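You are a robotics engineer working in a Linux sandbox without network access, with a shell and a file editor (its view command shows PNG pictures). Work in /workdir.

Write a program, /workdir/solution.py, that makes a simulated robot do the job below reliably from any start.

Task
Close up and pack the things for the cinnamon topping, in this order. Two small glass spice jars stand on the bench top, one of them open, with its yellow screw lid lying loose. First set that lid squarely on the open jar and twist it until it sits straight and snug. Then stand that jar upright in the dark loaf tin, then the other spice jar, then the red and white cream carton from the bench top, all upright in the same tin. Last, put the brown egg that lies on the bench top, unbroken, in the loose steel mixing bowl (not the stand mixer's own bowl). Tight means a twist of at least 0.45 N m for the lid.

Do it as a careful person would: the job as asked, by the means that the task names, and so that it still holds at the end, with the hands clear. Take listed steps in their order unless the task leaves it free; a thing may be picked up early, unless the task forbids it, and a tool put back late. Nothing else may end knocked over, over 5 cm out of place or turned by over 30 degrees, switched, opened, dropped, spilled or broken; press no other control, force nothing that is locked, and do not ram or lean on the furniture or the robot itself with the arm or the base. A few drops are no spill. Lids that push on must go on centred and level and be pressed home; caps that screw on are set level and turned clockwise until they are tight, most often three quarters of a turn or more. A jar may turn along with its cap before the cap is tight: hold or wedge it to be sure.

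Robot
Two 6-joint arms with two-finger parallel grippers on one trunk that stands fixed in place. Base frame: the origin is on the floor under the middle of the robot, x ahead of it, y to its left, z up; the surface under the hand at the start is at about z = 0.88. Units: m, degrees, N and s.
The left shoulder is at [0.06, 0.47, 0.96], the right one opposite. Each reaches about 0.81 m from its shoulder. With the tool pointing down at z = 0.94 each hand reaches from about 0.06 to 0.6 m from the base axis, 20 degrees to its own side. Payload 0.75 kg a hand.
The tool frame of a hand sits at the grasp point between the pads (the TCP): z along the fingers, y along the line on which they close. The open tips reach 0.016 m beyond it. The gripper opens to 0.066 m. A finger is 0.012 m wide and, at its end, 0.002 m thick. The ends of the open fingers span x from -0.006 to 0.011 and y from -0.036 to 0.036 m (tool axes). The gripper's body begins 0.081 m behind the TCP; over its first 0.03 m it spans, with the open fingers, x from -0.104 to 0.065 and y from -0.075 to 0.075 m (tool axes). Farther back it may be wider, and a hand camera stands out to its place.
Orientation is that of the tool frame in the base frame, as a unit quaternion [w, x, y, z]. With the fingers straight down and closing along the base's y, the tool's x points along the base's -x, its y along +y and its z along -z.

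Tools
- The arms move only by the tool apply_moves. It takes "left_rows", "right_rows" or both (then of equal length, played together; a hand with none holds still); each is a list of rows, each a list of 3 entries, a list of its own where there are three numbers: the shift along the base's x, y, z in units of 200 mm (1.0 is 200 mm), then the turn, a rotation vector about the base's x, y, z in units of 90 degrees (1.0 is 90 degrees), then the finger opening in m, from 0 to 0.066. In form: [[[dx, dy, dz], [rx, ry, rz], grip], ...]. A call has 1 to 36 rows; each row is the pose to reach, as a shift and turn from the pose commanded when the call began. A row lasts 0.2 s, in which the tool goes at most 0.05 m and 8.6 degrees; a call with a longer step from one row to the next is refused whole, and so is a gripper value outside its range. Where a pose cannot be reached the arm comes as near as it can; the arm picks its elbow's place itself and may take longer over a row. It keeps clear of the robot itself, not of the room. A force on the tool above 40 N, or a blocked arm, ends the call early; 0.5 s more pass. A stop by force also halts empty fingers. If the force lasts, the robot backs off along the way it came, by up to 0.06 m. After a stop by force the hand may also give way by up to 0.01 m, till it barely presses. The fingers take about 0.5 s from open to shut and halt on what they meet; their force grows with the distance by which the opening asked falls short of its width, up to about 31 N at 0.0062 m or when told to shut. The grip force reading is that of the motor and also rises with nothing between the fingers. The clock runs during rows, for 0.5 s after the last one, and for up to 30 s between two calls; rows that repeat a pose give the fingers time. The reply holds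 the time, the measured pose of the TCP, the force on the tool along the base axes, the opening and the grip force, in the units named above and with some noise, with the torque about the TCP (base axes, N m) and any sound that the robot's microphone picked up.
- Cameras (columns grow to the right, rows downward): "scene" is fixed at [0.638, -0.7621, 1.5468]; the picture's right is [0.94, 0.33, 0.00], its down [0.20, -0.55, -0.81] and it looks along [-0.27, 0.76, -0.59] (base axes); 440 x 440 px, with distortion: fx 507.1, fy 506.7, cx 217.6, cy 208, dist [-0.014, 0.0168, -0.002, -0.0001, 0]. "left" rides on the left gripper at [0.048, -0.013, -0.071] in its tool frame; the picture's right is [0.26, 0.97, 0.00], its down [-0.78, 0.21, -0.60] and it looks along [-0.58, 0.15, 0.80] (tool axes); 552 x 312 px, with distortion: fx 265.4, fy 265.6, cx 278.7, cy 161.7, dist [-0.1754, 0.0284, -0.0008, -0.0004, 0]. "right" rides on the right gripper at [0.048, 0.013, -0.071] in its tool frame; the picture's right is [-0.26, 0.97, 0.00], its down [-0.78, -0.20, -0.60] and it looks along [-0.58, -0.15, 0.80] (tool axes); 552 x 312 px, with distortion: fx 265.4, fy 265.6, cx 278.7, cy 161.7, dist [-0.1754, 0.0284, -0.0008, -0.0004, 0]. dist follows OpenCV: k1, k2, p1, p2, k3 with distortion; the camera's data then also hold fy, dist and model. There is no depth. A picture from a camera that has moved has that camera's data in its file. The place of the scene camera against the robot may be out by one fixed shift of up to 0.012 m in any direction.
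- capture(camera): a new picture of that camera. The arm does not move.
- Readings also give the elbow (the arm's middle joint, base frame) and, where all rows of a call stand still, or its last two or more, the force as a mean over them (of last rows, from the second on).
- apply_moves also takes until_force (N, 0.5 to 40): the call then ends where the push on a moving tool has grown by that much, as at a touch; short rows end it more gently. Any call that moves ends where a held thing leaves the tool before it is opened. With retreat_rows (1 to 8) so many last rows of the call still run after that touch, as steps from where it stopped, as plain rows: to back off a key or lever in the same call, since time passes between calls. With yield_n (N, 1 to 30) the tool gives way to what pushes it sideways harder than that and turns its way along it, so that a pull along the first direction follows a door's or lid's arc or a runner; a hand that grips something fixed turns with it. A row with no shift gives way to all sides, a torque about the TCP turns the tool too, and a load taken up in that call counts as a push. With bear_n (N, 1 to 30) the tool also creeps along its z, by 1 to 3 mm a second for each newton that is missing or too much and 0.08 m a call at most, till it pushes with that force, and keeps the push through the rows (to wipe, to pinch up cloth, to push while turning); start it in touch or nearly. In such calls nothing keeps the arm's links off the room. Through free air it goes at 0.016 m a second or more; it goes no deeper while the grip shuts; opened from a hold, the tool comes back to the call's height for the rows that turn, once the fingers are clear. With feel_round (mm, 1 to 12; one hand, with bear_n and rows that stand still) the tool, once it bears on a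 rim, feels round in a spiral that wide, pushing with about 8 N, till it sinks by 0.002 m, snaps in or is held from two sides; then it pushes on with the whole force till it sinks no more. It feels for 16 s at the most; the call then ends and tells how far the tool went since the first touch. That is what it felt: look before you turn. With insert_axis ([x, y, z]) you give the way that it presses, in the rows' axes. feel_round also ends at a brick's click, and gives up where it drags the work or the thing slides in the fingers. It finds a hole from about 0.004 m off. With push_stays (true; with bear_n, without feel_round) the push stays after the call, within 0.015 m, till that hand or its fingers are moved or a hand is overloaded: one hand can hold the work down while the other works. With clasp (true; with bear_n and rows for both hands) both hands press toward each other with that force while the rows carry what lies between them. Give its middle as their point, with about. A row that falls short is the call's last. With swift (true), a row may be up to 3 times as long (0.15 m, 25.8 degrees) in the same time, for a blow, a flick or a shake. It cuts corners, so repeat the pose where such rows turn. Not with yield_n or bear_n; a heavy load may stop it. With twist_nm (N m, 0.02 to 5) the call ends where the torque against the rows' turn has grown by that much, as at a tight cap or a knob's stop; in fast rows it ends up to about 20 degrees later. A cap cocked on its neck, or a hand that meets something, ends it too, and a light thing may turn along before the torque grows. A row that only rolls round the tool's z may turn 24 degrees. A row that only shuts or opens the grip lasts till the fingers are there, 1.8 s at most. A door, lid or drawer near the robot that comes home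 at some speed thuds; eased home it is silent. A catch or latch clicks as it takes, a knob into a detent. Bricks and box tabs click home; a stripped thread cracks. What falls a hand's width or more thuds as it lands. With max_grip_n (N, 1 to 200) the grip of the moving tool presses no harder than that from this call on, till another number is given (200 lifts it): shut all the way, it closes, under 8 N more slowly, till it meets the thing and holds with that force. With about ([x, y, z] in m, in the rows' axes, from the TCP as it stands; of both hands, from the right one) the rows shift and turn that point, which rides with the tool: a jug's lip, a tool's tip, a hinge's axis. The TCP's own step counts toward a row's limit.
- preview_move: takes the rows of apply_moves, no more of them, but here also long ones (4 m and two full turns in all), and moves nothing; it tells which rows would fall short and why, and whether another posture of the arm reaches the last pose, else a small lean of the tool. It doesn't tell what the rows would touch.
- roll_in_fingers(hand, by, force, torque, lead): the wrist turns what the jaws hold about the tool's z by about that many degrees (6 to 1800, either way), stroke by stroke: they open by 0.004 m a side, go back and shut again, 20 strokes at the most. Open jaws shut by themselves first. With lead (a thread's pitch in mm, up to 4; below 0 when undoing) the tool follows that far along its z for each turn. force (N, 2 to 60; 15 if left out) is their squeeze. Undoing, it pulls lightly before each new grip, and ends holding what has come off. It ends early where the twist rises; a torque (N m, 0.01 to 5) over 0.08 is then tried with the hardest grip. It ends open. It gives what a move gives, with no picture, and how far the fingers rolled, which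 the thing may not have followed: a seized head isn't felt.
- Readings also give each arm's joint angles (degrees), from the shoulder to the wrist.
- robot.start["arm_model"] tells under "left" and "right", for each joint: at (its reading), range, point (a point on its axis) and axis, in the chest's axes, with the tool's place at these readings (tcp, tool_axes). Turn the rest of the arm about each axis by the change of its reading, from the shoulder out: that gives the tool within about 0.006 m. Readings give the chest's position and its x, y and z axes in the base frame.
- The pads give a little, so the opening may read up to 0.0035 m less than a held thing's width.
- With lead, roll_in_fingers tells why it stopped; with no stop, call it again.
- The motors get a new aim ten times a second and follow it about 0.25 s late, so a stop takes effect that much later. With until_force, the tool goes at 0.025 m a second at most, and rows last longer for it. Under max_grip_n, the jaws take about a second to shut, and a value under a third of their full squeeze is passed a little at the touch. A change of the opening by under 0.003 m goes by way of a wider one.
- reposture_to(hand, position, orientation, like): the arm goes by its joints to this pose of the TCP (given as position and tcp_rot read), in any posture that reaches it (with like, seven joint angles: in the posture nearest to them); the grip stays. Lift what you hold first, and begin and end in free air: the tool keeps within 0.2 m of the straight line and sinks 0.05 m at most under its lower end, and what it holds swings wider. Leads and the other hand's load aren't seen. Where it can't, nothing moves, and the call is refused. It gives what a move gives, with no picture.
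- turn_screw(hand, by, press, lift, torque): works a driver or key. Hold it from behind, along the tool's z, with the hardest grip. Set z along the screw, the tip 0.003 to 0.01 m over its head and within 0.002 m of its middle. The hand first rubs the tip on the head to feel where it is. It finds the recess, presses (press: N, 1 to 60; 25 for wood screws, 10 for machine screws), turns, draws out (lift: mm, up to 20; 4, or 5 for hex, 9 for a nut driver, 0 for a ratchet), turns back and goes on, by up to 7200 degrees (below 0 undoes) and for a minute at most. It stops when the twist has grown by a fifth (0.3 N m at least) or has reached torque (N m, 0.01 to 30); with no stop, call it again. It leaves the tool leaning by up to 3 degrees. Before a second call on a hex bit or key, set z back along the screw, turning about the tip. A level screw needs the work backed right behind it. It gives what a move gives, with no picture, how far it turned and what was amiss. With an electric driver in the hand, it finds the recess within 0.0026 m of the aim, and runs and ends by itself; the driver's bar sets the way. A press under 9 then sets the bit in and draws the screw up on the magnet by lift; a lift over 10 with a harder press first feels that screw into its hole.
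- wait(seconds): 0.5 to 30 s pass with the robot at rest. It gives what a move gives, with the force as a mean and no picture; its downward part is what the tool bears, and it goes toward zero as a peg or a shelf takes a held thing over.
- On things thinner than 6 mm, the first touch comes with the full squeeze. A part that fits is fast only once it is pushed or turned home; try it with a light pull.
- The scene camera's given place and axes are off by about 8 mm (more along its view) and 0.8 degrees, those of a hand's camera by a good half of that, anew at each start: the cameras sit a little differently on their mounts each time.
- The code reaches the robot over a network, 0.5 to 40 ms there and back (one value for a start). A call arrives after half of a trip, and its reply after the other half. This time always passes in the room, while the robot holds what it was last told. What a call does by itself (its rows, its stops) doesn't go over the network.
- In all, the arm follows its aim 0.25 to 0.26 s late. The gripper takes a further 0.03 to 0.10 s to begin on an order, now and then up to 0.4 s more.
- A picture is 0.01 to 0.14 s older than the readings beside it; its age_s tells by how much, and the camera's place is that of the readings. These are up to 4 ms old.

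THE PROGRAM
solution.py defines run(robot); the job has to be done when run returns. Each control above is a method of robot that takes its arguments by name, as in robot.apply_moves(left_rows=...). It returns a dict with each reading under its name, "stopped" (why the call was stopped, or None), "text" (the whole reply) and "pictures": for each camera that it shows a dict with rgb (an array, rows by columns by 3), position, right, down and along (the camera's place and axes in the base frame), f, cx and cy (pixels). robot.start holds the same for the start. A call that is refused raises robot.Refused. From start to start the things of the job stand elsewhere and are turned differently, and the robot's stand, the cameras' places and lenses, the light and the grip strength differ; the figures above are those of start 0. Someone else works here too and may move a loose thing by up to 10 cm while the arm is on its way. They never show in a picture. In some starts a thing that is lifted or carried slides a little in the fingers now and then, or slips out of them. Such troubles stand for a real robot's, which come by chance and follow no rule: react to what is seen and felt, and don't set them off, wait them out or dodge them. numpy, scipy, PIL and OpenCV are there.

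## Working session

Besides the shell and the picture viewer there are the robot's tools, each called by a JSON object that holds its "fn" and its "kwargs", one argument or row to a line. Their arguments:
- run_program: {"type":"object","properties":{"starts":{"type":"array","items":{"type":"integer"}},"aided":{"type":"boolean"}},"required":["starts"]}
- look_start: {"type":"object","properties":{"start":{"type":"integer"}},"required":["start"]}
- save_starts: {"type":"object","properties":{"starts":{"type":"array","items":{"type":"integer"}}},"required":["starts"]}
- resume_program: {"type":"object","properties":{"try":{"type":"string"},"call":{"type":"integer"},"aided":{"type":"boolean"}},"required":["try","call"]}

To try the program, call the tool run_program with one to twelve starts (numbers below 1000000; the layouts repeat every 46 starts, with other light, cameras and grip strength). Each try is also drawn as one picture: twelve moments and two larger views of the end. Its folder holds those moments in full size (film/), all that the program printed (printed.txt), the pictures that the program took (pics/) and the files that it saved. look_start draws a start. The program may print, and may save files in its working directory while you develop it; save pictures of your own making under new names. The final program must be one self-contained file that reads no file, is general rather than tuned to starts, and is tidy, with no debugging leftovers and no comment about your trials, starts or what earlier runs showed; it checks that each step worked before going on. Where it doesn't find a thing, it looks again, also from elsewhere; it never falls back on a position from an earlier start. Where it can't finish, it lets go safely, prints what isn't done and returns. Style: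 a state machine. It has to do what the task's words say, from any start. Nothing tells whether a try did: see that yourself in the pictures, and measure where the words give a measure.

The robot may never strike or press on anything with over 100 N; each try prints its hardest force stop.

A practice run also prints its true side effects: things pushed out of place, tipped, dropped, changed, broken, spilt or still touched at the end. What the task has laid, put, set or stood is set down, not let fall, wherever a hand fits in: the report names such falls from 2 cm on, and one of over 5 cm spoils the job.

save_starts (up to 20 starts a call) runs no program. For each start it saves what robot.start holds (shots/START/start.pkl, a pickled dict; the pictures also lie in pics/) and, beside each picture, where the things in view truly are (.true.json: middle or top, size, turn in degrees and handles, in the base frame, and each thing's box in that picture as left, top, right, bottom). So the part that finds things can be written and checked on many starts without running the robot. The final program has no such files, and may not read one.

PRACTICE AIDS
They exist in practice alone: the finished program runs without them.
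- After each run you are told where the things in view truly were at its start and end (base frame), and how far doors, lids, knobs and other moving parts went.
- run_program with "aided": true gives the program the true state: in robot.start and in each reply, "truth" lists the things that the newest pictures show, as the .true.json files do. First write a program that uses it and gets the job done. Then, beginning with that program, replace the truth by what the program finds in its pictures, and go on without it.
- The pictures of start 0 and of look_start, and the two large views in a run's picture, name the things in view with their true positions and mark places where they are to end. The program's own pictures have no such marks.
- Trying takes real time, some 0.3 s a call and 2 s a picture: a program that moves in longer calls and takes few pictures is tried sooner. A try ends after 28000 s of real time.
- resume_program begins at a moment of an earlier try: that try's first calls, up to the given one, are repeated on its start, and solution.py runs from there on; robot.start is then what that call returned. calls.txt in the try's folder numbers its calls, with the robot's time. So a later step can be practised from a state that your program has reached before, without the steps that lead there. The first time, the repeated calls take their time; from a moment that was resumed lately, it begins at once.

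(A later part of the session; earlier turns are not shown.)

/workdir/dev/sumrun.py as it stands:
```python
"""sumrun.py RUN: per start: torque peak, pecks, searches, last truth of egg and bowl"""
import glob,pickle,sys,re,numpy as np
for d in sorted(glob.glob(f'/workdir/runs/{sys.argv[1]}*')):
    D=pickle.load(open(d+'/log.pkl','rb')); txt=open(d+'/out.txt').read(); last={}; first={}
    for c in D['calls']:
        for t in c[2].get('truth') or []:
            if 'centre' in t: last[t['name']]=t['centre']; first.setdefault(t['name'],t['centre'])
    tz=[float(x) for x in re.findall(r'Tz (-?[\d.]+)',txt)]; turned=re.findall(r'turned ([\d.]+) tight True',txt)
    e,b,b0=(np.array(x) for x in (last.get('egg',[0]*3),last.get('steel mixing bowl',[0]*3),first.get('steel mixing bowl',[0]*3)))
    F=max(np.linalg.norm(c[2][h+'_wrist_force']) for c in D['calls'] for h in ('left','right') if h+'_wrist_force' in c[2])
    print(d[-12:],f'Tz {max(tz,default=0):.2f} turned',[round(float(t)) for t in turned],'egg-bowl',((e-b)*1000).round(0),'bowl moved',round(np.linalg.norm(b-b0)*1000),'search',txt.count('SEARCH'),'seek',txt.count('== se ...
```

```bash
cd /workdir; dev/b.sh; cat src/p1_base.py src/p2_calib.py src/p3_shapes.py
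```

```text
"""Cap the open spice jar, pack both jars and the cream carton in the loaf tin, put the egg in the bowl.

The program first calibrates both arms from their own cameras, then finds the things by fitting their
known shapes to the pictures, and works through the job as a state machine in which every state
checks its result. All poses are true poses in the base frame unless they are called "read".
"""
import collections
import contextlib
import copy
import itertools

import cv2
import numpy as np
from scipy.spatial.transform import Rotation

HANDS = ("left", "right")
UP = np.array([0.0, 0.0, 1.0])
NOMINAL_BENCH = 0.88
OPEN = 0.066


# ---------------------------------------------------------------------------------------------
# Geometry: a pose is a 4 x 4 matrix, and many helpers also take stacks of them
# ---------------------------------------------------------------------------------------------

def turn(vector):
    return cv2.Rodrigues(np.asarray(vector, float))[0]


def turn_vector(matrix):
    return Rotation.from_matrix(matrix).as_rotvec()


def make_pose(position, axes=np.eye(3)):
    pose = np.zeros(np.broadcast_shapes(np.shape(position)[:-1], np.shape(axes)[:-2]) + (4, 4))
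    pose[..., :3, :3], pose[..., :3, 3], pose[..., 3, 3] = axes, position, 1.0
    return pose


def nearest_rotation(matrix):
    u, _, vt = np.linalg.svd(matrix)
    return u @ vt


def tool_axes(heading, lean, roll=0.0):
    """Fingers leaning from straight down toward a heading, the hand camera on the trailing side."""
    return Rotation.from_euler("ZYZ", [heading, 180.0 - lean, roll], degrees=True).as_matrix()


def apply(pose, points):
    return np.asarray(points) @ pose[:3, :3].T + pose[:3, 3]


def shifted(pose, shift):
    return make_pose(pose[..., :3, 3] + shift, pose[..., :3, :3])


def backed(tool, distance):
    return shifted(tool, -distance * tool[..., :3, 2])


def yawed(degrees):
    return turn(UP * np.radians(degrees))


def difference(goal, pose):
    """The shift and the turn, along and about the base axes, that lead from pose to goal."""
    return goal[:3, 3] - pose[:3, 3], turn_vector(goal[:3, :3] @ pose[:3, :3].T)


def between(start, end, step, step_degrees):
    """Evenly spaced poses after start, up to and with end."""
    shift, rotation = difference(end, start)
    count = int(np.ceil(max(norm(shift) / step, np.degrees(norm(rotation)) / step_degrees, 1e-6)))
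    return [make_pose(start[:3, 3] + shift * k / count, turn(rotation * k / count) @ start[:3, :3])
            for k in range(1, count + 1)]


def norm(vectors):
    return np.linalg.norm(vectors, axis=-1)


def unit(vectors):
    return vectors / np.maximum(norm(vectors), 1e-12)[..., None]


def bearing(vector):
    return np.degrees(np.arctan2(vector[1], vector[0]))


def toward(heading):
    return np.array([np.cos(np.radians(heading)), np.sin(np.radians(heading)), 0.0])


def wrapped(degrees, period=360.0):
    return (degrees + period / 2) % period - period / 2


def ramp(values, low, high):
    return np.clip((values - low) / (high - low), 0.0, 1.0)


def ring(radius, height, count=36):
    angles = np.arange(count) * 2 * np.pi / count
    return np.stack([radius * np.cos(angles), radius * np.sin(angles), np.full(count, height)], 1)


# ---------------------------------------------------------------------------------------------
# The model of an arm and of its camera
# ---------------------------------------------------------------------------------------------

def read_tool(readings, name):
    w, x, y, z = readings[name + "_tcp_rot"]
    return make_pose(readings[name + "_position"], Rotation.from_quat([x, y, z, w]).as_matrix())


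def read_camera(picture):
    axes = np.stack([picture["right"], picture["down"], picture["along"]], 1)
    return make_pose(picture["position"], nearest_rotation(axes))


class Arm:
    """Kinematics of one arm, with the errors of its joint readings and of its camera's mount."""

    JOINTS = [0, 1, 3, 4, 5, 6]  # those of the seven readings that move
    SLACK = 0.003  # how much the arm has to stay short of its full stretch
    # How far the six joint readings, the camera's place and its axes may be off.
    ERROR_SPREAD = np.r_[np.radians([0.35, 0.35, 0.35, 1.8, 1.8, 2.5]), [0.003] * 3, np.radians([0.35] * 3)]

    def __init__(self, name, start):
        model, chest = start["arm_model"][name], np.array(start["chest position"])
        self.name = name
        self.limits = np.radians(model["range"])[self.JOINTS] + np.radians([3.0, -3.0])
        self.points = np.array(model["point"])[self.JOINTS] + chest
        self.axes = unit(np.array(model["axis"])[self.JOINTS])
        self.tool = make_pose(model["tcp"] + chest, nearest_rotation(np.array(model["tool_axes"]).T))
        # The model is given at the start's angles; it is kept as it stands with all angles zero.
        self.tool, self.axes, self.points = self.chain(-np.radians(model["at"])[self.JOINTS])
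        self.shoulder = self.points[1]
        self.mount = np.linalg.inv(read_tool(start, name)) @ read_camera(start["pictures"][name])
        self.errors = np.zeros(12)

    def chain(self, angles):
        """The tool's pose, and the axis and a point of each joint."""
        pose, axes, points = np.eye(4), [], []
        for axis, point, angle in zip(self.axes, self.points, angles):
            axes.append(pose[:3, :3] @ axis)
            points.append(apply(pose, point))
            rotation = turn(axis * angle)
            pose = pose @ make_pose(point - rotation @ point, rotation)
        return pose @ self.tool, np.array(axes), np.array(points)

    def forward(self, angles):
        return self.chain(angles)[0]

    def postures(self, goals):
        """Joint angles for poses, with the elbow up, and how much further the arm could stretch there."""
        upper, lower = self.points[2] - self.shoulder, self.points[4] - self.points[2]
        axes = goals[..., :3, :3] @ self.tool[:3, :3].T
        wrist = goals[..., :3, 3] + axes @ (self.points[4] - self.tool[:3, 3]) - self.shoulder
        a, b = norm(upper), norm(lower)
        c = np.clip(norm(wrist), 0.1, a + b - 1e-9)
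        heading, rise = np.arctan2(wrist[..., 1], wrist[..., 0]), np.arcsin(unit(wrist)[..., 2])
        pitch = np.arctan2(upper[2], upper[0]) - rise - np.arccos((a * a + c * c - b * b) / (2 * a * c))
        forearm = np.arctan2(lower[2], lower[0]) - rise + np.arccos((b * b + c * c - a * a) / (2 * b * c))
        rest = Rotation.from_euler("YZ", -np.stack([forearm, heading], -1)).as_matrix() @ axes
        roll, bend = np.arctan2(rest[..., 1, 2], rest[..., 0, 2]), np.arccos(np.clip(rest[..., 2, 2], -1, 1))
        spin = np.arctan2(rest[..., 1, 0] - rest[..., 0, 1], rest[..., 0, 0] + rest[..., 1, 1]) - roll
        angles = np.stack([heading, pitch, forearm - pitch, roll, bend, wrapped(spin, 2 * np.pi)], -1)
        return angles * np.sign(self.axes.sum(1)), a + b - norm(wrist)

    def inverse(self, goal, near, strict=True):
        """The joint angles for a pose that are nearest to the given ones; None if it is out of reach."""
        angles, spare = self.postures(goal)
        flipped = angles * [1, 1, 1, 1, -1, 1] + [0, 0, 0, np.pi, 0, np.pi]
        angles = near + min((wrapped(option - near, 2 * np.pi) for option in (angles, flipped)), key=norm)
        return angles if not strict or (spare > self.SLACK and self.leeway(angles) > 0) else None

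    def leeway(self, angles):
        """How near the joints come to their limits."""
        return np.minimum(angles - self.limits[:, 0], self.limits[:, 1] - angles).min(-1)

    def correction(self, read_angles):
        """What turns a pose that is read at these joint angles into the true one."""
        return self.forward(read_angles + self.errors[:6]) @ np.linalg.inv(self.forward(read_angles))

    def mount_error(self):
        return make_pose(self.errors[6:9], turn(self.errors[9:]))


# ---------------------------------------------------------------------------------------------
# Pictures
# ---------------------------------------------------------------------------------------------

def finger_block(*sections):
    """Points of a piece of a finger, between sections of (z, lowest x, highest x, thickness)."""
    return np.array([[x, y, z] for z, x_low, x_high, thickness in np.linspace(*sections, 5)
                     for x in (x_low, x_high) for y in (0.0, thickness)])


FINGER_BLOCKS = [finger_block((0.016, -0.006, 0.006, 0.002), (-0.045, -0.019, 0.026, 0.020)),
                 finger_block((-0.045, -0.019, 0.026, 0.020), (-0.085, -0.030, 0.026, 0.035))]


def colour_maps(rgb):
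    """How well each pixel fits each colour. The tint is about zero for grey things; bright light bleaches it."""
    red, green, blue = np.log(rgb + 8).transpose(2, 0, 1)
    tint, light = red - green - 0.29 * (green - blue) - 0.08, rgb[..., 0]
    bleached = 0.17 * ramp(light, 145, 245) + 0.08 * ramp(light, 235, 252) * ramp(rgb[..., 1], 225, 200)
    return {"yellow": ramp(tint, -0.08, -0.18) * ramp(green - blue, 0.3, 0.55) * ramp(light, 50, 100),
            "brown": ramp(tint + bleached, 0.06, 0.16) * ramp(tint, 0.75, 0.55) * ramp(light, 80, 140),
            "red": ramp(tint, 0.4, 0.7) * ramp(light, 25, 50)}


class View:
    """A picture of a hand camera, with the camera's true pose."""

    def __init__(self, picture, arm, read_angles, opening):
        self.arm, self.read_angles, self.opening = arm, read_angles, opening
        self.rgb = np.asarray(picture["rgb"])
        self.lens = np.array([[picture["f"], 0, picture["cx"]],
                              [0, picture.get("fy", picture["f"]), picture["cy"]], [0, 0, 1]])
        self.distortion = np.asarray(picture.get("dist", np.zeros(5)), float)
        self.read_pose = read_camera(picture)
        self.update()
        smooth = cv2.GaussianBlur(self.rgb.astype(np.float32), (0, 0), 0.7)
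        self.channels = smooth @ np.float32([[0.4, 1.5, 0.0], [0.45, -1.5, 0.8], [0.15, 0.0, -0.8]])
        self.colours = colour_maps(smooth)
        self.fingers, self.other_hand = self.finger_mask(4), []

    def update(self):
        seat = self.arm.correction(self.read_angles) @ self.read_pose
        self.pose = seat @ self.arm.mount_error()
        self.position = self.pose[:3, 3]
        self.tool = seat @ np.linalg.inv(self.arm.mount)

    def project(self, points):
        """Pixels of points; those behind or far beside the camera land outside the picture."""
        local = (np.asarray(points) - self.position) @ self.pose[:3, :3]
        flat = local[..., :2] / np.maximum(local[..., 2:], 1e-4)
        flat = flat * np.minimum(1.0, 2.5 / np.maximum(norm(flat), 1e-9))[..., None]
        x, y = flat[..., 0], flat[..., 1]
        k1, k2, p1, p2, k3 = self.distortion
        r2 = x * x + y * y
        radial = 1 + r2 * (k1 + r2 * (k2 + r2 * k3))
        u = x * radial + 2 * p1 * x * y + p2 * (r2 + 2 * x * x)
        v = y * radial + p1 * (r2 + 2 * y * y) + 2 * p2 * x * y
        return np.stack([u, v], -1) * np.diag(self.lens)[:2] + self.lens[:2, 2]

    def local_rays(self, pixels):
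        flat = cv2.undistortPointsIter(np.asarray(pixels, float).reshape(-1, 1, 2), self.lens, self.distortion,
                                       None, None, (cv2.TERM_CRITERIA_COUNT, 40, 0)).reshape(-1, 2)
        return unit(np.c_[flat, np.ones(len(flat))])

    def outline(self, points, margin=0):
        """Mask of what the convex body with these points covers."""
        mask = np.zeros(self.rgb.shape[:2], np.uint8)
        hull = cv2.convexHull(np.round(self.project(points)).astype(np.int32))
        cv2.fillConvexPoly(mask, hull, 1)
        if margin:
            cv2.polylines(mask, [hull], True, 1, 2 * margin)
        return mask > 0

    def finger_mask(self, margin):
        gap = self.opening / 2 + 0.0015
        return np.any([self.outline(apply(self.tool, (block + [0, gap, 0]) * [1, side, 1]), margin)
                       for side in (-1, 1) for block in FINGER_BLOCKS], 0)

    def shows(self, pixels, blocked):
        """Which of the pixels lie in the picture and are not blocked."""
        spots = np.clip(np.round(pixels).astype(int), 2, np.array(blocked.shape[::-1]) - 3)
        return (norm(spots - pixels) < 1) & ~blocked[spots[..., 1], spots[..., 0]]

    def may_show(self, thing):
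        return self.shows(self.project(apply(thing.pose, thing.shape.points)), self.fingers).mean() > 0.15

    def hidden(self, thing, others):
        """Mask of the fingers, and of the other hand and the other things where they stand before a thing."""
        mask = self.fingers.copy()
        for points in self.other_hand:
            if norm(points.mean(0) - self.position) < norm(thing.middle() - self.position) - 0.02:
                mask |= self.outline(points, 8)
        for other in filter(self.may_show, others):
            points = apply(other.pose, other.shape.points)
            if other.holds(thing):
                mask |= self.outline(points) & ~self.outline(apply(other.pose, other.shape.parts[1].points))
            elif thing.holds(other) or norm(other.middle() - self.position) < norm(thing.middle() - self.position):
                mask |= self.outline(points, 2) & (thing.pose[2, 3] < points[:, 2].max() - 0.015)
        return mask


# ---------------------------------------------------------------------------------------------
# Self-calibration: rays to the same spot in two pictures have to meet
# ---------------------------------------------------------------------------------------------

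def find_features(view):
    grey = (255 * (cv2.cvtColor(view.rgb, cv2.COLOR_RGB2GRAY) / 255.0) ** 0.6).astype(np.uint8)
    sift = cv2.SIFT_create(900, contrastThreshold=0.02, enable_precise_upscale=True)
    spots, marks = sift.detectAndCompute(grey, (~view.finger_mask(16)).astype(np.uint8))
    if len(spots) < 2:
        return np.zeros((0, 3)), np.zeros((0, 128), np.float32)
    return view.local_rays([spot.pt for spot in spots]), np.sqrt(marks / marks.sum(1, keepdims=True))


def ray_gaps(origin_a, rays_a, origin_b, rays_b):
    """By what angle each pair of rays fails to meet."""
    base = unit(origin_b - origin_a)
    normal_a, normal_b = np.cross(base, rays_a), np.cross(base, rays_b)
    return (normal_a * rays_b).sum(-1) / np.sqrt((normal_a ** 2).sum(-1) + (normal_b ** 2).sum(-1) + 1e-4)


def match_features(views, features, gate):
    """Pairs of like spots whose rays meet within the gate: both views' numbers and both rays."""
    found = [(np.zeros(0, int), np.zeros(0, int), np.zeros((0, 3)), np.zeros((0, 3)))]
    for i, j in itertools.combinations(range(len(views)), 2):
        (local_a, marks_a), (local_b, marks_b) = features[i], features[j]
        base = views[j].position - views[i].position
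        if min(len(local_a), len(local_b)) < 2 or norm(base) < 0.02:
            continue
        rays_a, rays_b = local_a @ views[i].pose[:3, :3].T, local_b @ views[j].pose[:3, :3].T
        normals = np.cross(unit(base), rays_a)
        possible = (np.abs(normals @ rays_b.T) < gate * norm(normals)[:, None]) & (rays_a @ rays_b.T > 0.6)
        distance = np.where(possible, 2 - 2 * marks_a @ marks_b.T, 4.0)
        best = distance.argmin(1)
        first, second = np.partition(distance, 1, axis=1)[:, :2].T
        good = (first < 0.55 * second) & (first < 0.16) & (distance.argmin(0)[best] == np.arange(len(best)))
        if good.sum() >= 5:
            found.append((np.full(good.sum(), i), np.full(good.sum(), j), local_a[good], local_b[best[good]]))
    return [np.concatenate(part) for part in zip(*found)]


def calibrate(arms, views):
    """Fit the arms' errors to the views. Returns how many pairs of spots agree with the fit."""
    features = [find_features(view) for view in views]
    spread = np.concatenate([arm.ERROR_SPREAD for arm in arms])
    pixel = 1 / views[0].lens[0, 0]

    def gaps(errors):
        for arm, part in zip(arms, np.split(errors, len(arms))):
            arm.errors = part
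        for view in views:
            view.update()
        poses = np.array([view.pose for view in views])
        rays_a = np.einsum("nij,nj->ni", poses[index_a, :3, :3], local_a)
        rays_b = np.einsum("nij,nj->ni", poses[index_b, :3, :3], local_b)
        return ray_gaps(poses[index_a, :3, 3], rays_a, poses[index_b, :3, 3], rays_b) / pixel

    errors = np.concatenate([arm.errors for arm in arms])
    for gate, scales in ((0.16, (16, 8, 5, 3, 2, 1.2, 0.8, 0.6)), (0.02, (0.8, 0.6, 0.5, 0.4, 0.4, 0.4))):
        index_a, index_b, local_a, local_b = match_features(views, features, gate)
        for scale in scales:
            misses = gaps(errors)
            slopes = np.stack([gaps(errors + 1e-3 * step) - misses for step in np.diag(spread)], 1) / 1e-3
            weights = 1 / (1 + (misses / scale) ** 2) / (2 * scale) ** 2
            normal = slopes.T @ (slopes * weights[:, None]) + np.eye(len(errors))
            errors = errors - spread * np.linalg.solve(normal, slopes.T @ (misses * weights) + errors / spread)
        misses = gaps(errors)
    for view in views:
        view.fingers = view.finger_mask(4)
    return int((np.abs(misses) < 0.7).sum())


# ---------------------------------------------------------------------------------------------
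# The shapes of the things, each standing on the origin of its own frame
# ---------------------------------------------------------------------------------------------

FLOOR = 0.004  # the bottom of a vessel, over the bench
SEAT = 0.089  # the lower rim of a lid that sits loose on the open jar, over the jar's foot


def lathe(profile, half_x=0.0, half_y=0.0):
    """Points of a body: a profile of (radius, height) swept round a rectangle, or round a point."""
    rings = [ring(radius, height, 32) @ turn(UP * np.pi / 32).T for radius, height in profile]
    return np.concatenate([points + np.sign(points) * [half_x, half_y, 0.0] for points in rings])


class Part:
    """A convex piece whose outline shows between two heights, or a rim that shows all round."""

    def __init__(self, points, colour=None, heights=(-1.0, 1.0), rim=False):
        self.points, self.colour, self.heights, self.rim = points, colour, heights, rim


class Shape:
    """What a thing looks like (parts), a spot to find it by (mark: colour, height, radius), the scores that
    its outline may get by chance (in one place, anywhere), and the room it takes: a profile round a
    rectangle with these half sides, solid or a thin wall."""

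    def __init__(self, parts, profile, half=(0.0, 0.0), hollow=False, mark=None, symmetry=0, chance=(0.41, 0.48)):
        self.parts, self.profile, self.half = parts, np.array(profile), np.array(half)
        self.hollow, self.mark, self.symmetry = hollow, mark, symmetry
        self.chance, self.chance_anywhere = chance
        self.points = np.concatenate([part.points for part in parts])
        self.height = self.points[:, 2].max()
        self.middle = UP * self.height / 2
        levels = np.linspace(0.0, self.height, int(self.height / 0.016) + 2)
        radii = np.interp(levels, self.profile[:, 1], self.profile[:, 0])
        skin = lathe(zip(radii, levels), *half)[::2]
        self.skin = np.c_[skin, np.zeros(len(skin))]

    def rests(self):
        """The ways in which the thing may come to rest: as it should, or, if it is tall, with its top along x."""
        lying = make_pose([-self.height / 2, 0.0, self.points[:, 0].max()], turn([0.0, np.pi / 2, 0.0]))
        return [np.eye(4), lying] if self.height > 0.08 and not self.hollow else [np.eye(4)]

    def distance(self, points):
        """From points, given in the thing's own frame, to its surface; below zero inside it."""
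        beyond = np.abs(points[..., :2]) - self.half
        radius = norm(np.maximum(beyond, 0.0)) + np.minimum(beyond.max(-1), 0.0)
        if not self.hollow:
            beyond = np.stack([radius - self.profile[:, 0].max(),
                               np.abs(points[..., 2] - self.height / 2) - self.height / 2], -1)
            return norm(np.maximum(beyond, 0.0)) + np.minimum(beyond.max(-1), 0.0)
        offsets = np.stack([radius, points[..., 2]], -1)[..., None, :] - self.profile[:-1]
        sides = np.diff(self.profile, axis=0)
        along = np.clip((offsets * sides).sum(-1) / (sides ** 2).sum(-1), 0.0, 1.0)
        return norm(offsets - along[..., None] * sides).min(-1) - 0.002


def lid_part(height):
    return Part(lathe([(0.0192, height), (0.0192, height + 0.017), (0.0182, height + 0.018)]), "yellow")


def egg_points():
    """The egg lies along x with its pointed end a little down."""
    angles = np.linspace(0.1, np.pi - 0.1, 13)
    standing = lathe(zip(0.021 * np.sin(angles) * (1 - 0.15 * np.cos(angles)), 0.0285 * np.cos(angles)))
    return standing[:, [2, 0, 1]] @ turn([0.0, 0.14, 0.0]).T + 0.0195 * UP


JAR_BODY = Part(lathe([(0.014, 0.0), (0.0217, 0.008), (0.0217, 0.074)]), heights=(-1.0, 0.072))
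JAR_NECK = Part(lathe([(0.0165, 0.082), (0.0165, 0.0995)]), heights=(0.084, 1.0))
TIN_CORE = (0.106, 0.046)
TIN_PROFILE = [(-0.046, 0.002), (-0.001, 0.002), (0.013, 0.068), (0.018, 0.068)]
BOWL_PROFILE = [(0.0, 0.002), (0.038, 0.002), (0.059, 0.019), (0.076, 0.044), (0.086, 0.072),
                (0.09, 0.093), (0.094, 0.093)]

LID = Shape([lid_part(0.0)], [(0.0195, 0.0)], mark=("yellow", 0.012, 0.018), chance=(0.28, 0.43))
OPEN_JAR = Shape([JAR_BODY, JAR_NECK], [(0.0215, 0.0)], mark=("brown", 0.063, 0.018))
LIDDED_JAR = Shape([JAR_BODY, lid_part(0.088)], [(0.0215, 0.0)], mark=("yellow", 0.1, 0.018))
JAR = Shape([JAR_BODY, lid_part(0.085)], [(0.0215, 0.0)], mark=("yellow", 0.097, 0.018))
CARTON = Shape([Part(lathe([(0.001, 0.0), (0.001, 0.1225)], 0.0257, 0.0257)),
                Part(lathe([(0.013, 0.1265), (0.013, 0.136)]), "yellow")],
               [(0.0015, 0.0)], (0.027, 0.027), mark=("red", 0.12, 0.03), symmetry=90)
EGG = Shape([Part(egg_points(), "brown")], [(0.0215, 0.0)], (0.007, 0.0), mark=("brown", 0.02, 0.02),
            symmetry=360, chance=(0.28, 0.37))
TIN = Shape([Part(lathe([(0.0195, 0.067)], *TIN_CORE), rim=True), Part(lathe([(0.0115, 0.069)], *TIN_CORE), rim=True),
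             Part(lathe([(0.001, 0.0), (0.0195, 0.067)], *TIN_CORE), heights=(-1.0, 0.06))],
            TIN_PROFILE, TIN_CORE, hollow=True, symmetry=180, chance=(0.53, 0.57))
BOWL = Shape([Part(lathe([(0.096, 0.094)]), rim=True), Part(lathe([(0.0885, 0.0905)]), rim=True),
              Part(lathe(BOWL_PROFILE[1:-1]), heights=(-1.0, 0.085))], BOWL_PROFILE, hollow=True)


class Thing:
    """A shape at a pose, with the score of the fit by which it was seen there and its number of outline points."""

    def __init__(self, shape, pose, score=0.0):
        self.shape, self.pose, self.score, self.shown = shape, pose, score, 0

    def middle(self):
        return apply(self.pose, self.shape.middle)

    def foot(self):
        return apply(self.pose, self.shape.points)[:, 2].min()

    def top(self):
        return apply(self.pose, self.shape.points)[:, 2].max()

    def distance(self, points):
        return self.shape.distance((points - self.pose[:3, 3]) @ self.pose[:3, :3])

    def upright(self):
        return self.pose[2, 2] > 0.95

    def holds(self, other):
        """Whether this is a vessel with the other thing in it."""
        x, y, z = np.abs((other.middle() - self.pose[:3, 3]) @ self.pose[:3, :3])
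        beyond = norm(np.maximum([x, y] - self.shape.half, 0.0))
        return self.shape.hollow and beyond < 0.7 * self.shape.profile[-1, 0] and z < other.shape.height / 2 + 0.04
```

{"fn": "run_program", "kwargs": {
  "starts": [23025,23002,23018,46,62,15,4,27,28,23010,23007,4621],
  "aided": true
}}

```text
start 23025: the program ran to its end; ended at 470 s after 260 calls; force stops 0; side effects: none; picture: runs/036_start23025/film.png
truly, at the start (base frame, m): spice jar middle [0.362, -0.108, 0.93], turned -106.0 degrees; tin top [0.49, 0.1, 0.884], turned -90.0 degrees; spice jar middle [0.383, 0.251, 0.93], turned 1.0 degrees; single cream carton middle [0.357, 0.437, 0.946], turned 66.0 degrees; egg middle [0.44, -0.196, 0.899], turned 127.0 degrees; lid middle [0.383, 0.251, 0.974], turned 1.0 degrees; lid middle [0.36, -0.02, 0.889], turned -90.0 degrees; loaf tin middle [0.49, 0.1, 0.915], turned -90.0 degrees; lid middle [0.357, 0.437, 1.011], turned 66.0 degrees; steel mixing bowl middle [0.588, -0.176, 0.927], turned 168.0 degrees
truly, at the end (base frame, m): spice jar middle [0.492, 0.022, 0.934], turned -135.0 degrees; tin top [0.49, 0.1, 0.884], turned -90.0 degrees; spice jar middle [0.491, 0.091, 0.934], turned 2.0 degrees; single cream carton middle [0.493, 0.164, 0.95], turned 0.0 degrees; egg middle [0.58, -0.179, 0.903], turned -73.0 degrees; lid middle [0.493, 0.164, 1.015], turned 0.0 degrees; lid middle [0.491, 0.091, 0.978], turned 2.0 degrees; baking tray middle [0.434, -0.653, 0.893], turned -82.0 degrees; stiff baking liner middle [0.434, -0.653, 0.882], turned -82.0 degrees; loaf tin middle [0.49, 0.1, 0.915], turned -90.0 degrees
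truly, parts that move: top steel cabinet drawer slides from 0 (shut) to 475 (open) mm: 0 at the start, 0 to 0 on the way, 0 at the end; second steel cabinet drawer slides from 0 (shut) to 475 (open) mm: 0 at the start, 0 to 0 on the way, 0 at the end
The job is done.

start 23002: the program ran to its end; ended at 425 s after 240 calls; force stops 0; side effects: none; picture: runs/036_start23002/film.png
truly, at the start (base frame, m): spice jar middle [0.386, -0.049, 0.93], turned -70.0 degrees; tin top [0.417, 0.143, 0.884], turned -95.0 degrees; spice jar middle [0.294, 0.373, 0.93], turned -116.0 degrees; single cream carton middle [0.402, 0.339, 0.946], turned -178.0 degrees; egg middle [0.421, -0.27, 0.899], turned 144.0 degrees; lid middle [0.402, 0.339, 1.011], turned -178.0 degrees; lid middle [0.294, 0.373, 0.974], turned -116.0 degrees; loaf tin middle [0.417, 0.143, 0.915], turned -95.0 degrees; baking tray middle [0.384, -0.653, 0.893], turned -82.0 degrees; stiff baking liner middle [0.384, -0.653, 0.882], turned -82.0 degrees; lid middle [0.31, -0.02, 0.889], turned -90.0 degrees; raw bun middle [0.616, 0.18, 0.902]; raw dough twist middle [0.403, -0.778, 0.894]; raw bun middle [0.62, 0.365, 0.905]; small baking tray middle [0.645, 0.27, 0.893], turned -92.0 degrees
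truly, at the end (base frame, m): spice jar middle [0.411, 0.065, 0.934], turned -97.0 degrees; tin top [0.417, 0.143, 0.884], turned -95.0 degrees; spice jar middle [0.421, 0.132, 0.934], turned -135.0 degrees; single cream carton middle [0.425, 0.208, 0.95], turned 175.0 degrees; lid middle [0.425, 0.208, 1.015], turned 175.0 degrees; lid middle [0.421, 0.132, 0.978], turned -135.0 degrees; loaf tin middle [0.417, 0.143, 0.915], turned -95.0 degrees; lid middle [0.411, 0.065, 0.979], turned -16.0 degrees; baking tray middle [0.384, -0.653, 0.893], turned -82.0 degrees; stiff baking liner middle [0.384, -0.653, 0.882], turned -82.0 degrees; raw bun middle [0.62, 0.365, 0.905]
truly, parts that move: top steel cabinet drawer slides from 0 (shut) to 475 (open) mm: 0 at the start, 0 to 0 on the way, 0 at the end; second steel cabinet drawer slides from 0 (shut) to 475 (open) mm: 0 at the start, 0 to 0 on the way, 0 at the end; right bench fridge door turns from 0 (shut) to 105 (open) degrees: 0 at the start, 0 to 0 on the way, 0 at the end; stand mixer beater turns from 0 (shut) to 180 (open) degrees: 0 at the start, 0 to 0 on the way, 0 at the end; dial turns from 0 (shut) to 355 (open) degrees: 0 at the start, 0 to 0 on the way, 0 at the end
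The job is done.

start 23018: the program ran to its end; ended at 502 s after 270 calls; force stops 0; side effects: none; picture: runs/036_start23018/film.png
truly, at the start (base frame, m): spice jar middle [0.446, -0.294, 0.93], turned 50.0 degrees; tin top [0.49, 0.0, 0.884], turned -90.0 degrees; spice jar middle [0.354, 0.113, 0.93], turned -26.0 degrees; single cream carton middle [0.337, 0.254, 0.946], turned 79.0 degrees; egg middle [0.548, -0.168, 0.9], turned -144.0 degrees; lid middle [0.354, 0.113, 0.974], turned -26.0 degrees; lid middle [0.337, 0.254, 1.011], turned 79.0 degrees; lid middle [0.36, -0.12, 0.889], turned -90.0 degrees; loaf tin middle [0.49, 0.0, 0.915], turned -90.0 degrees
truly, at the end (base frame, m): spice jar middle [0.493, -0.061, 0.934], turned 45.0 degrees; spice jar middle [0.496, 0.009, 0.934], turned -29.0 degrees; single cream carton middle [0.495, 0.063, 0.95], turned 90.0 degrees; egg middle [0.7, -0.199, 0.903], turned 125.0 degrees; lid middle [0.495, 0.063, 1.015], turned 90.0 degrees; lid middle [0.493, -0.061, 0.979], turned -8.0 degrees
truly, parts that move: top steel cabinet drawer slides from 0 (shut) to 475 (open) mm: 0 at the start, 0 to 0 on the way, 0 at the end; second steel cabinet drawer slides from 0 (shut) to 475 (open) mm: 0 at the start, 0 to 0 on the way, 0 at the end; stand mixer beater turns from 0 (shut) to 180 (open) degrees: 0 at the start, 0 to 0 on the way, 0 at the end
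The job is done.

start 46: the program ran to its end; ended at 429 s after 235 calls; force stops 0; side effects: none; picture: runs/036_start46/film.png
truly, at the start (base frame, m): spice jar middle [0.4, -0.166, 0.93], turned 113.0 degrees; tin top [0.416, 0.02, 0.884], turned 93.0 degrees; spice jar middle [0.299, 0.19, 0.93], turned 9.0 degrees; single cream carton middle [0.435, 0.357, 0.946], turned -38.0 degrees; egg middle [0.285, -0.323, 0.899], turned 34.0 degrees; bowl top [0.661, -0.28, 0.884], turned -158.0 degrees; lid middle [0.299, 0.19, 0.974], turned 9.0 degrees; lid middle [0.31, -0.12, 0.889], turned -90.0 degrees; loaf tin middle [0.416, 0.02, 0.915], turned 93.0 degrees; lid middle [0.435, 0.357, 1.011], turned -38.0 degrees; raw bun middle [0.616, 0.08, 0.902]; steel mixing bowl middle [0.661, -0.28, 0.927], turned -158.0 degrees
truly, at the end (base frame, m): spice jar middle [0.423, -0.047, 0.934], turned 165.0 degrees; tin top [0.416, 0.02, 0.884], turned 93.0 degrees; spice jar middle [0.417, 0.012, 0.934], turned -8.0 degrees; single cream carton middle [0.413, 0.086, 0.95], turned -85.0 degrees; egg middle [0.655, -0.282, 0.903], turned -66.0 degrees; bowl top [0.662, -0.281, 0.884], turned -158.0 degrees; lid middle [0.413, 0.086, 1.015], turned -85.0 degrees; lid middle [0.423, -0.047, 0.979], turned 61.0 degrees; lid middle [0.417, 0.012, 0.978], turned -8.0 degrees
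truly, parts that move: second steel cabinet drawer slides from 0 (shut) to 475 (open) mm: 0 at the start, 0 to 0 on the way, 0 at the end; top steel cabinet drawer slides from 0 (shut) to 475 (open) mm: 0 at the start, 0 to 0 on the way, 0 at the end; stand mixer beater turns from 0 (shut) to 180 (open) degrees: 0 at the start, 0 to 0 on the way, 0 at the end; stand mixer head turns from 0 (shut) to 50 (open) degrees: -0 at the start, -0 to -0 on the way, -0 at the end; dial turns from 0 (shut) to 355 (open) degrees: 0 at the start, 0 to 0 on the way, 0 at the end
The job is done.

start 62: the program ran to its end; ended at 520 s after 279 calls; force stops 0; side effects: none; picture: runs/036_start62/film.png
truly, at the start (base frame, m): spice jar middle [0.335, -0.213, 0.93], turned 139.0 degrees; tin top [0.49, 0.1, 0.884], turned -90.0 degrees; spice jar middle [0.346, 0.22, 0.93], turned -171.0 degrees; single cream carton middle [0.46, 0.419, 0.946], turned 85.0 degrees; egg middle [0.479, -0.124, 0.899], turned 16.0 degrees; lid middle [0.346, 0.22, 0.974], turned -171.0 degrees; lid middle [0.36, -0.02, 0.889], turned -90.0 degrees; loaf tin middle [0.49, 0.1, 0.915], turned -90.0 degrees; lid middle [0.46, 0.419, 1.011], turned 85.0 degrees
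truly, at the end (base frame, m): spice jar middle [0.498, 0.03, 0.934], turned 123.0 degrees; tin top [0.49, 0.1, 0.884], turned -90.0 degrees; spice jar middle [0.491, 0.092, 0.934], turned 160.0 degrees; single cream carton middle [0.493, 0.166, 0.95], turned 91.0 degrees; egg middle [0.678, -0.15, 0.904], turned -104.0 degrees; lid middle [0.493, 0.166, 1.015], turned 91.0 degrees; lid middle [0.491, 0.092, 0.978], turned 160.0 degrees; baking tray middle [0.434, -0.653, 0.893], turned -82.0 degrees; stiff baking liner middle [0.434, -0.653, 0.882], turned -82.0 degrees; loaf tin middle [0.49, 0.1, 0.915], turned -90.0 degrees; lid middle [0.498, 0.03, 0.979], turned -20.0 degrees
truly, parts that move: top steel cabinet drawer slides from 0 (shut) to 475 (open) mm: 0 at the start, 0 to 0 on the way, 0 at the end; second steel cabinet drawer slides from 0 (shut) to 475 (open) mm: 0 at the start, 0 to 0 on the way, 0 at the end; stand mixer beater turns from 0 (shut) to 180 (open) degrees: 0 at the start, 0 to 0 on the way, 0 at the end; stand mixer head turns from 0 (shut) to 50 (open) degrees: -0 at the start, -0 to -0 on the way, -0 at the end; dial turns from 0 (shut) to 355 (open) degrees: 0 at the start, 0 to 0 on the way, 0 at the end
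The job is done.

start 15: the program ran to its end; ended at 621 s after 343 calls; force stops 0; side effects: none; picture: runs/036_start15/film.png
truly, at the start (base frame, m): spice jar middle [0.495, -0.174, 0.93], turned 161.0 degrees; tin top [0.49, 0.1, 0.884], turned -90.0 degrees; spice jar middle [0.329, 0.155, 0.93], turned 166.0 degrees; single cream carton middle [0.363, 0.338, 0.946], turned -161.0 degrees; egg middle [0.531, -0.252, 0.899], turned -111.0 degrees; lid middle [0.329, 0.155, 0.974], turned 166.0 degrees; lid middle [0.363, 0.338, 1.011], turned -161.0 degrees; lid middle [0.36, -0.02, 0.889], turned -90.0 degrees; loaf tin middle [0.49, 0.1, 0.915], turned -90.0 degrees
truly, at the end (base frame, m): spice jar middle [0.49, 0.026, 0.934], turned 162.0 degrees; spice jar middle [0.49, 0.096, 0.934], turned 155.0 degrees; single cream carton middle [0.49, 0.165, 0.95], turned -178.0 degrees; egg middle [0.722, -0.195, 0.903], turned -89.0 degrees; lid middle [0.49, 0.165, 1.015], turned -178.0 degrees; lid middle [0.49, 0.096, 0.978], turned 155.0 degrees; baking tray middle [0.434, -0.653, 0.893], turned -82.0 degrees; stiff baking liner middle [0.434, -0.653, 0.882], turned -82.0 degrees; loaf tin middle [0.49, 0.1, 0.915], turned -90.0 degrees
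truly, parts that move: top steel cabinet drawer slides from 0 (shut) to 475 (open) mm: 0 at the start, 0 to 0 on the way, 0 at the end; second steel cabinet drawer slides from 0 (shut) to 475 (open) mm: 0 at the start, 0 to 0 on the way, 0 at the end; dial turns from 0 (shut) to 355 (open) degrees: 0 at the start, 0 to 0 on the way, 0 at the end
Setback in carry: the open jar has slid in the fingers
Setback in carry: the open jar has slid in the fingers
Setback in carry: the other jar has slid in the fingers
The job is done.

start 4: the program ran to its end; ended at 508 s after 291 calls; force stops 0; side effects: none; picture: runs/036_start4/film.png
truly, at the start (base frame, m): spice jar middle [0.406, -0.211, 0.93], turned 83.0 degrees; tin top [0.44, 0.05, 0.884], turned -90.0 degrees; spice jar middle [0.316, 0.168, 0.93], turned -139.0 degrees; single cream carton middle [0.373, 0.26, 0.946], turned 4.0 degrees; egg middle [0.524, -0.385, 0.9], turned 165.0 degrees; lid middle [0.316, 0.168, 0.974], turned -139.0 degrees; lid middle [0.373, 0.26, 1.011], turned 4.0 degrees; lid middle [0.31, -0.07, 0.889], turned -90.0 degrees; loaf tin middle [0.44, 0.05, 0.915], turned -90.0 degrees; raw bun middle [0.616, 0.13, 0.902]
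truly, at the end (base frame, m): spice jar middle [0.444, -0.018, 0.934], turned 82.0 degrees; tin top [0.44, 0.05, 0.884], turned -90.0 degrees; spice jar middle [0.441, 0.043, 0.934], turned 165.0 degrees; single cream carton middle [0.442, 0.117, 0.95], turned 1.0 degrees; egg middle [0.671, -0.238, 0.903], turned -104.0 degrees; lid middle [0.442, 0.117, 1.015], turned 1.0 degrees; lid middle [0.441, 0.043, 0.978], turned 165.0 degrees; lid middle [0.444, -0.018, 0.979], turned -7.0 degrees; baking tray middle [0.384, -0.703, 0.893], turned -82.0 degrees
truly, parts that move: top steel cabinet drawer slides from 0 (shut) to 475 (open) mm: 0 at the start, 0 to 0 on the way, 0 at the end; second steel cabinet drawer slides from 0 (shut) to 475 (open) mm: 0 at the start, 0 to 0 on the way, 0 at the end; stand mixer beater turns from 0 (shut) to 180 (open) degrees: 0 at the start, 0 to 0 on the way, 0 at the end; dial turns from 0 (shut) to 355 (open) degrees: 0 at the start, 0 to 0 on the way, 0 at the end
Setback in carry: the carton has slid in the fingers
The job is done.

start 27: the program ran to its end; ended at 520 s after 291 calls; force stops 0; side effects: none; picture: runs/036_start27/film.png
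truly, at the start (base frame, m): spice jar middle [0.537, -0.158, 0.93], turned -108.0 degrees; tin top [0.54, 0.05, 0.884], turned -90.0 degrees; spice jar middle [0.425, 0.1, 0.93], turned -156.0 degrees; single cream carton middle [0.469, 0.25, 0.946], turned -17.0 degrees; egg middle [0.502, -0.39, 0.899], turned -57.0 degrees; bowl top [0.712, -0.123, 0.884], turned -89.0 degrees; lid middle [0.425, 0.1, 0.974], turned -156.0 degrees; lid middle [0.469, 0.25, 1.011], turned -17.0 degrees; lid middle [0.41, -0.07, 0.889], turned -90.0 degrees; loaf tin middle [0.54, 0.05, 0.915], turned -90.0 degrees
truly, at the end (base frame, m): spice jar middle [0.54, -0.028, 0.934], turned -115.0 degrees; tin top [0.54, 0.05, 0.884], turned -90.0 degrees; spice jar middle [0.539, 0.045, 0.934], turned -156.0 degrees; single cream carton middle [0.543, 0.108, 0.95], turned 15.0 degrees; egg middle [0.728, -0.139, 0.903], turned 153.0 degrees; bowl top [0.712, -0.124, 0.884], turned -87.0 degrees; lid middle [0.543, 0.108, 1.015], turned 15.0 degrees
truly, parts that move: top steel cabinet drawer slides from 0 (shut) to 475 (open) mm: 0 at the start, 0 to 0 on the way, 0 at the end; second steel cabinet drawer slides from 0 (shut) to 475 (open) mm: 0 at the start, 0 to 0 on the way, 0 at the end; stand mixer beater turns from 0 (shut) to 180 (open) degrees: 0 at the start, 0 to 0 on the way, 0 at the end; dry goods cupboard door turns from 0 (shut) to 108 (open) degrees: 0 at the start, 0 to 0 on the way, 0 at the end
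Setback in carry: the carton has slid in the fingers
The job is done.

start 28: the program ran to its end; ended at 476 s after 259 calls; force stops 0; side effects: none; picture: runs/036_start28/film.png
truly, at the start (base frame, m): spice jar middle [0.551, -0.223, 0.93], turned -38.0 degrees; tin top [0.54, 0.0, 0.884], turned -90.0 degrees; spice jar middle [0.383, 0.149, 0.93], turned -56.0 degrees; single cream carton middle [0.41, 0.254, 0.946], turned -83.0 degrees; egg middle [0.472, -0.349, 0.9], turned -129.0 degrees; bowl top [0.721, -0.33, 0.884], turned 12.0 degrees; lid middle [0.41, 0.254, 1.011], turned -83.0 degrees; lid middle [0.41, -0.12, 0.889], turned -90.0 degrees; lid middle [0.383, 0.149, 0.974], turned -56.0 degrees; loaf tin middle [0.54, 0.0, 0.915], turned -90.0 degrees
truly, at the end (base frame, m): spice jar middle [0.544, -0.062, 0.934], turned -28.0 degrees; tin top [0.538, -0.002, 0.884], turned -89.0 degrees; spice jar middle [0.545, 0.005, 0.934], turned -70.0 degrees; single cream carton middle [0.54, 0.065, 0.95], turned -90.0 degrees; egg middle [0.71, -0.301, 0.904], turned -86.0 degrees; bowl top [0.724, -0.328, 0.884], turned 18.0 degrees; lid middle [0.54, 0.065, 1.015], turned -90.0 degrees
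truly, parts that move: top steel cabinet drawer slides from 0 (shut) to 475 (open) mm: 0 at the start, 0 to 0 on the way, 0 at the end; second steel cabinet drawer slides from 0 (shut) to 475 (open) mm: 0 at the start, 0 to 0 on the way, 0 at the end; stand mixer beater turns from 0 (shut) to 180 (open) degrees: 0 at the start, 0 to 0 on the way, 0 at the end
The job is done.

start 23010: the program ran to its end; ended at 586 s after 321 calls; force stops 0; side effects: none; picture: runs/036_start23010/film.png
truly, at the start (base frame, m): spice jar middle [0.447, -0.194, 0.93], turned -153.0 degrees; tin top [0.466, 0.089, 0.884], turned 179.0 degrees; spice jar middle [0.387, 0.358, 0.93], turned -6.0 degrees; single cream carton middle [0.49, 0.413, 0.946], turned -41.0 degrees; egg middle [0.492, -0.254, 0.9], turned -20.0 degrees; lid middle [0.41, -0.07, 0.889], turned -90.0 degrees; lid middle [0.387, 0.358, 0.974], turned -6.0 degrees; loaf tin middle [0.466, 0.089, 0.915], turned 179.0 degrees; lid middle [0.49, 0.413, 1.011], turned -41.0 degrees
truly, at the end (base frame, m): spice jar middle [0.544, 0.087, 0.934], turned -104.0 degrees; tin top [0.466, 0.089, 0.884], turned 179.0 degrees; spice jar middle [0.476, 0.089, 0.934], turned -10.0 degrees; single cream carton middle [0.403, 0.092, 0.95], turned -92.0 degrees; lid middle [0.403, 0.092, 1.015], turned -92.0 degrees; lid middle [0.476, 0.089, 0.978], turned -10.0 degrees; loaf tin middle [0.466, 0.089, 0.915], turned 179.0 degrees
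truly, parts that move: top steel cabinet drawer slides from 0 (shut) to 475 (open) mm: 0 at the start, 0 to 0 on the way, 0 at the end; second steel cabinet drawer slides from 0 (shut) to 475 (open) mm: 0 at the start, 0 to 0 on the way, 0 at the end; right bench fridge door turns from 0 (shut) to 105 (open) degrees: 0 at the start, 0 to 0 on the way, 0 at the end; stand mixer beater turns from 0 (shut) to 180 (open) degrees: 0 at the start, 0 to 0 on the way, 0 at the end; stand mixer head turns from 0 (shut) to 50 (open) degrees: -0 at the start, -0 to -0 on the way, -0 at the end; dial turns from 0 (shut) to 355 (open) degrees: 0 at the start, 0 to 0 on the way, 0 at the end
Setback in carry: the tin is not where it was
The job is done.

start 23007: the program ran to its end; ended at 491 s after 277 calls; force stops 0; side effects: none; picture: runs/036_start23007/film.png
truly, at the start (base frame, m): spice jar middle [0.546, -0.276, 0.93], turned 94.0 degrees; tin top [0.468, -0.034, 0.884], turned 88.0 degrees; spice jar middle [0.352, 0.054, 0.93], turned -147.0 degrees; single cream carton middle [0.339, 0.185, 0.946], turned 106.0 degrees; egg middle [0.379, -0.316, 0.899], turned 15.0 degrees; bowl top [0.71, -0.167, 0.884], turned 95.0 degrees; lid middle [0.339, 0.185, 1.011], turned 106.0 degrees; baking tray middle [0.434, -0.803, 0.893], turned -82.0 degrees; stiff baking liner middle [0.434, -0.803, 0.882], turned -82.0 degrees; raw dough twist middle [0.452, -0.928, 0.894]
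truly, at the end (base frame, m): spice jar middle [0.467, -0.104, 0.934], turned 176.0 degrees; spice jar middle [0.463, -0.027, 0.934], turned -178.0 degrees; single cream carton middle [0.467, 0.03, 0.95], turned 88.0 degrees; egg middle [0.689, -0.169, 0.904], turned -46.0 degrees; bowl top [0.711, -0.168, 0.884], turned 87.0 degrees; lid middle [0.467, -0.104, 0.979], turned 69.0 degrees; lid middle [0.467, 0.03, 1.015], turned 88.0 degrees; lid middle [0.463, -0.027, 0.978], turned -178.0 degrees
truly, parts that move: top steel cabinet drawer slides from 0 (shut) to 475 (open) mm: 0 at the start, 0 to 0 on the way, 0 at the end; second steel cabinet drawer slides from 0 (shut) to 475 (open) mm: 0 at the start, 0 to 0 on the way, 0 at the end
The job is done.

start 4621: the program ran to its end; ended at 450 s after 255 calls; force stops 0; side effects: none; picture: runs/036_start4621/film.png
truly, at the start (base frame, m): spice jar middle [0.404, -0.217, 0.93], turned 108.0 degrees; spice jar middle [0.346, 0.233, 0.93], turned -72.0 degrees; single cream carton middle [0.473, 0.347, 0.946], turned -79.0 degrees; egg middle [0.363, -0.422, 0.899], turned -50.0 degrees; lid middle [0.473, 0.347, 1.011], turned -79.0 degrees; lid middle [0.36, -0.12, 0.889], turned -90.0 degrees; lid middle [0.346, 0.233, 0.974], turned -72.0 degrees; loaf tin middle [0.49, 0.0, 0.915], turned -90.0 degrees
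truly, at the end (base frame, m): spice jar middle [0.489, -0.07, 0.934], turned 84.0 degrees; spice jar middle [0.492, -0.011, 0.934], turned -88.0 degrees; single cream carton middle [0.491, 0.062, 0.95], turned -75.0 degrees; lid middle [0.489, -0.07, 0.979], turned -29.0 degrees; lid middle [0.491, 0.062, 1.015], turned -75.0 degrees
truly, parts that move: top steel cabinet drawer slides from 0 (shut) to 475 (open) mm: 0 at the start, 0 to 0 on the way, 0 at the end; second steel cabinet drawer slides from 0 (shut) to 475 (open) mm: 0 at the start, 0 to 0 on the way, 0 at the end; stand mixer beater turns from 0 (shut) to 180 (open) degrees: 0 at the start, 0 to 0 on the way, 0 at the end; stand mixer head turns from 0 (shut) to 50 (open) degrees: -0 at the start, -0 to -0 on the way, -0 at the end; microwave power dial turns from 0 (shut) to 180 (open) degrees: 180 at the start, 180 to 180 on the way, 180 at the end; microwave timer dial turns from 0 (shut) to 300 (open) degrees: 0 at the start, 0 to 0 on the way, 0 at the end; dry goods cupboard door turns from 0 (shut) to 108 (open) degrees: 0 at the start, 0 to 0 on the way, 0 at the end; dial turns from 0 (shut) to 355 (open) degrees: 0 at the start, 0 to 0 on the way, 0 at the end
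The job is done.
```

```bash
cd /workdir; cp -r src dev/v36_src; python3 dev/sumrun.py 036 2>&1 | tail -80; python3 dev/t67.py 2>&1 | tail -20; python3 dev/t69.py 2>&1 | tail
```

```text
/036_start15 Tz 0.77 turned [267] egg-bowl [-22.  -2. -24.] bowl moved 3 search 0 seek 0 picks oollooJJcbeb F 36
6_start23002 Tz 0.82 turned [258] egg-bowl [-12. -11. -23.] bowl moved 2 search 0 seek 0 picks oloJce F 34
6_start23007 Tz 0.70 turned [257] egg-bowl [-22.  -1. -23.] bowl moved 1 search 0 seek 0 picks oloJcbeb F 32
6_start23010 Tz 0.73 turned [265] egg-bowl [-15.  -5. -23.] bowl moved 2 search 2 seek 1 picks olooJcbeb F 32
6_start23018 Tz 0.72 turned [259] egg-bowl [ -7.  -3. -24.] bowl moved 2 search 2 seek 0 picks oloJcbeb F 34
6_start23025 Tz 0.77 turned [257] egg-bowl [ -8.  -3. -24.] bowl moved 0 search 0 seek 0 picks olloJce F 35
/036_start27 Tz 0.69 turned [257] egg-bowl [ 16. -15. -24.] bowl moved 1 search 0 seek 0 picks oloJccbeb F 34
/036_start28 Tz 0.70 turned [256] egg-bowl [-14.  27. -23.] bowl moved 4 search 0 seek 0 picks oloJcbeb F 33
s/036_start4 Tz 0.71 turned [259] egg-bowl [  0.  -6. -24.] bowl moved 3 search 0 seek 0 picks oloJccbeb F 33
/036_start46 Tz 0.70 turned [257] egg-bowl [ -7.  -1. -24.] bowl moved 1 search 0 seek 0 picks oloJce F 36
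36_start4621 Tz 0.73 turned [264] egg-bowl [ -6.   6. -24.] bowl moved 4 search 0 seek 0 picks oloJce F 34
/036_start62 Tz 0.72 turned [258] egg-bowl [ -2.  29. -23.] bowl moved 2 search 1 seek 0 picks lloJcbbeb F 33
('carton', '0.078', 'high') 86 [44, 43, 36]
('carton', '0.092', 'high') 3 []
('carton', '0.105', 'high') 1 []
('egg', '', 'low') 88 ['out']
('jar', '0.048', 'high') 16 [43, 49]
('jar', '0.048', 'low') 11 [18]
('jar', '0.055', 'high') 13 [28]
('jar', '0.055', 'low') 73 [13, 28, 15]
('jar', '0.056', 'high') 4 []
('jar', '0.068', 'high') 161 [39, 'out', 'out', 43, 'out', 34, 'out', 'out', 'out', 'out', 'out', 50, 'out']
('lid', '', 'high') 107 []
('lid', '', 'low') 18 []
034_start23019 121 0 [([0.6, 0.1], 0), ([2.7, 0.2], 0), ([1.7, 3.0], 0), ([0.8, 0.9], 0), ([2.4, -0.3], 0)]
034_start23019 176 2 [([0.4, -0.1], 0), ([3.2, 1.6], 0), ([0.3, 2.9], 0), ([-0.8, 0.8], 0), ([0.3, -0.0], 0)]
034_start23019 224 3 [([0.2, -1.3], 0), ([1.8, -0.5], 0), ([1.6, 1.3], 0), ([0.1, -1.2], 0), ([0.7, -1.1], 0)]
034_start23019 271 3 [([0.8, -1.2], 0), ([3.0, 0.5], 0), ([1.2, 0.4], 0), ([-0.7, -1.3], 0), ([1.1, -1.1], 0)]
035_start18 85 1 [([-0.6, -0.3], 0), ([2.1, -0.5], 0), ([-0.7, 1.2], 0), ([-1.4, 0.0], 0), ([1.1, -1.7], 0)]
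035_start23002 87 2 [([1.4, 1.4], 0), ([1.4, 1.2], 0), ([1.4, 2.9], 0), ([2.6, 1.3], 0), ([1.0, 2.1], 0)]
035_start23002 141 0 [([0.6, 1.9], 0), ([1.5, 3.4], 0), ([1.9, 2.7], 0), ([-0.6, 2.3], 0), ([1.0, 0.1], 0)]
035_start23018 84 2 [([0.5, 1.1], 0), ([3.3, 2.0], 0), ([0.5, 1.8], 0), ([-1.3, 0.5], 0), ([0.7, -1.3], 0)]
035_start23018 129 1 [([1.5, 1.4], 0), ([3.0, 1.1], 0), ([1.1, 3.4], 0), ([-0.2, 1.8], 0), ([2.0, 0.6], 1)]
035_start46 85 1 [([1.5, 0.3], 0), ([2.7, 0.8], 0), ([0.6, 1.6], 0), ([-0.1, 0.6], 1)]
```

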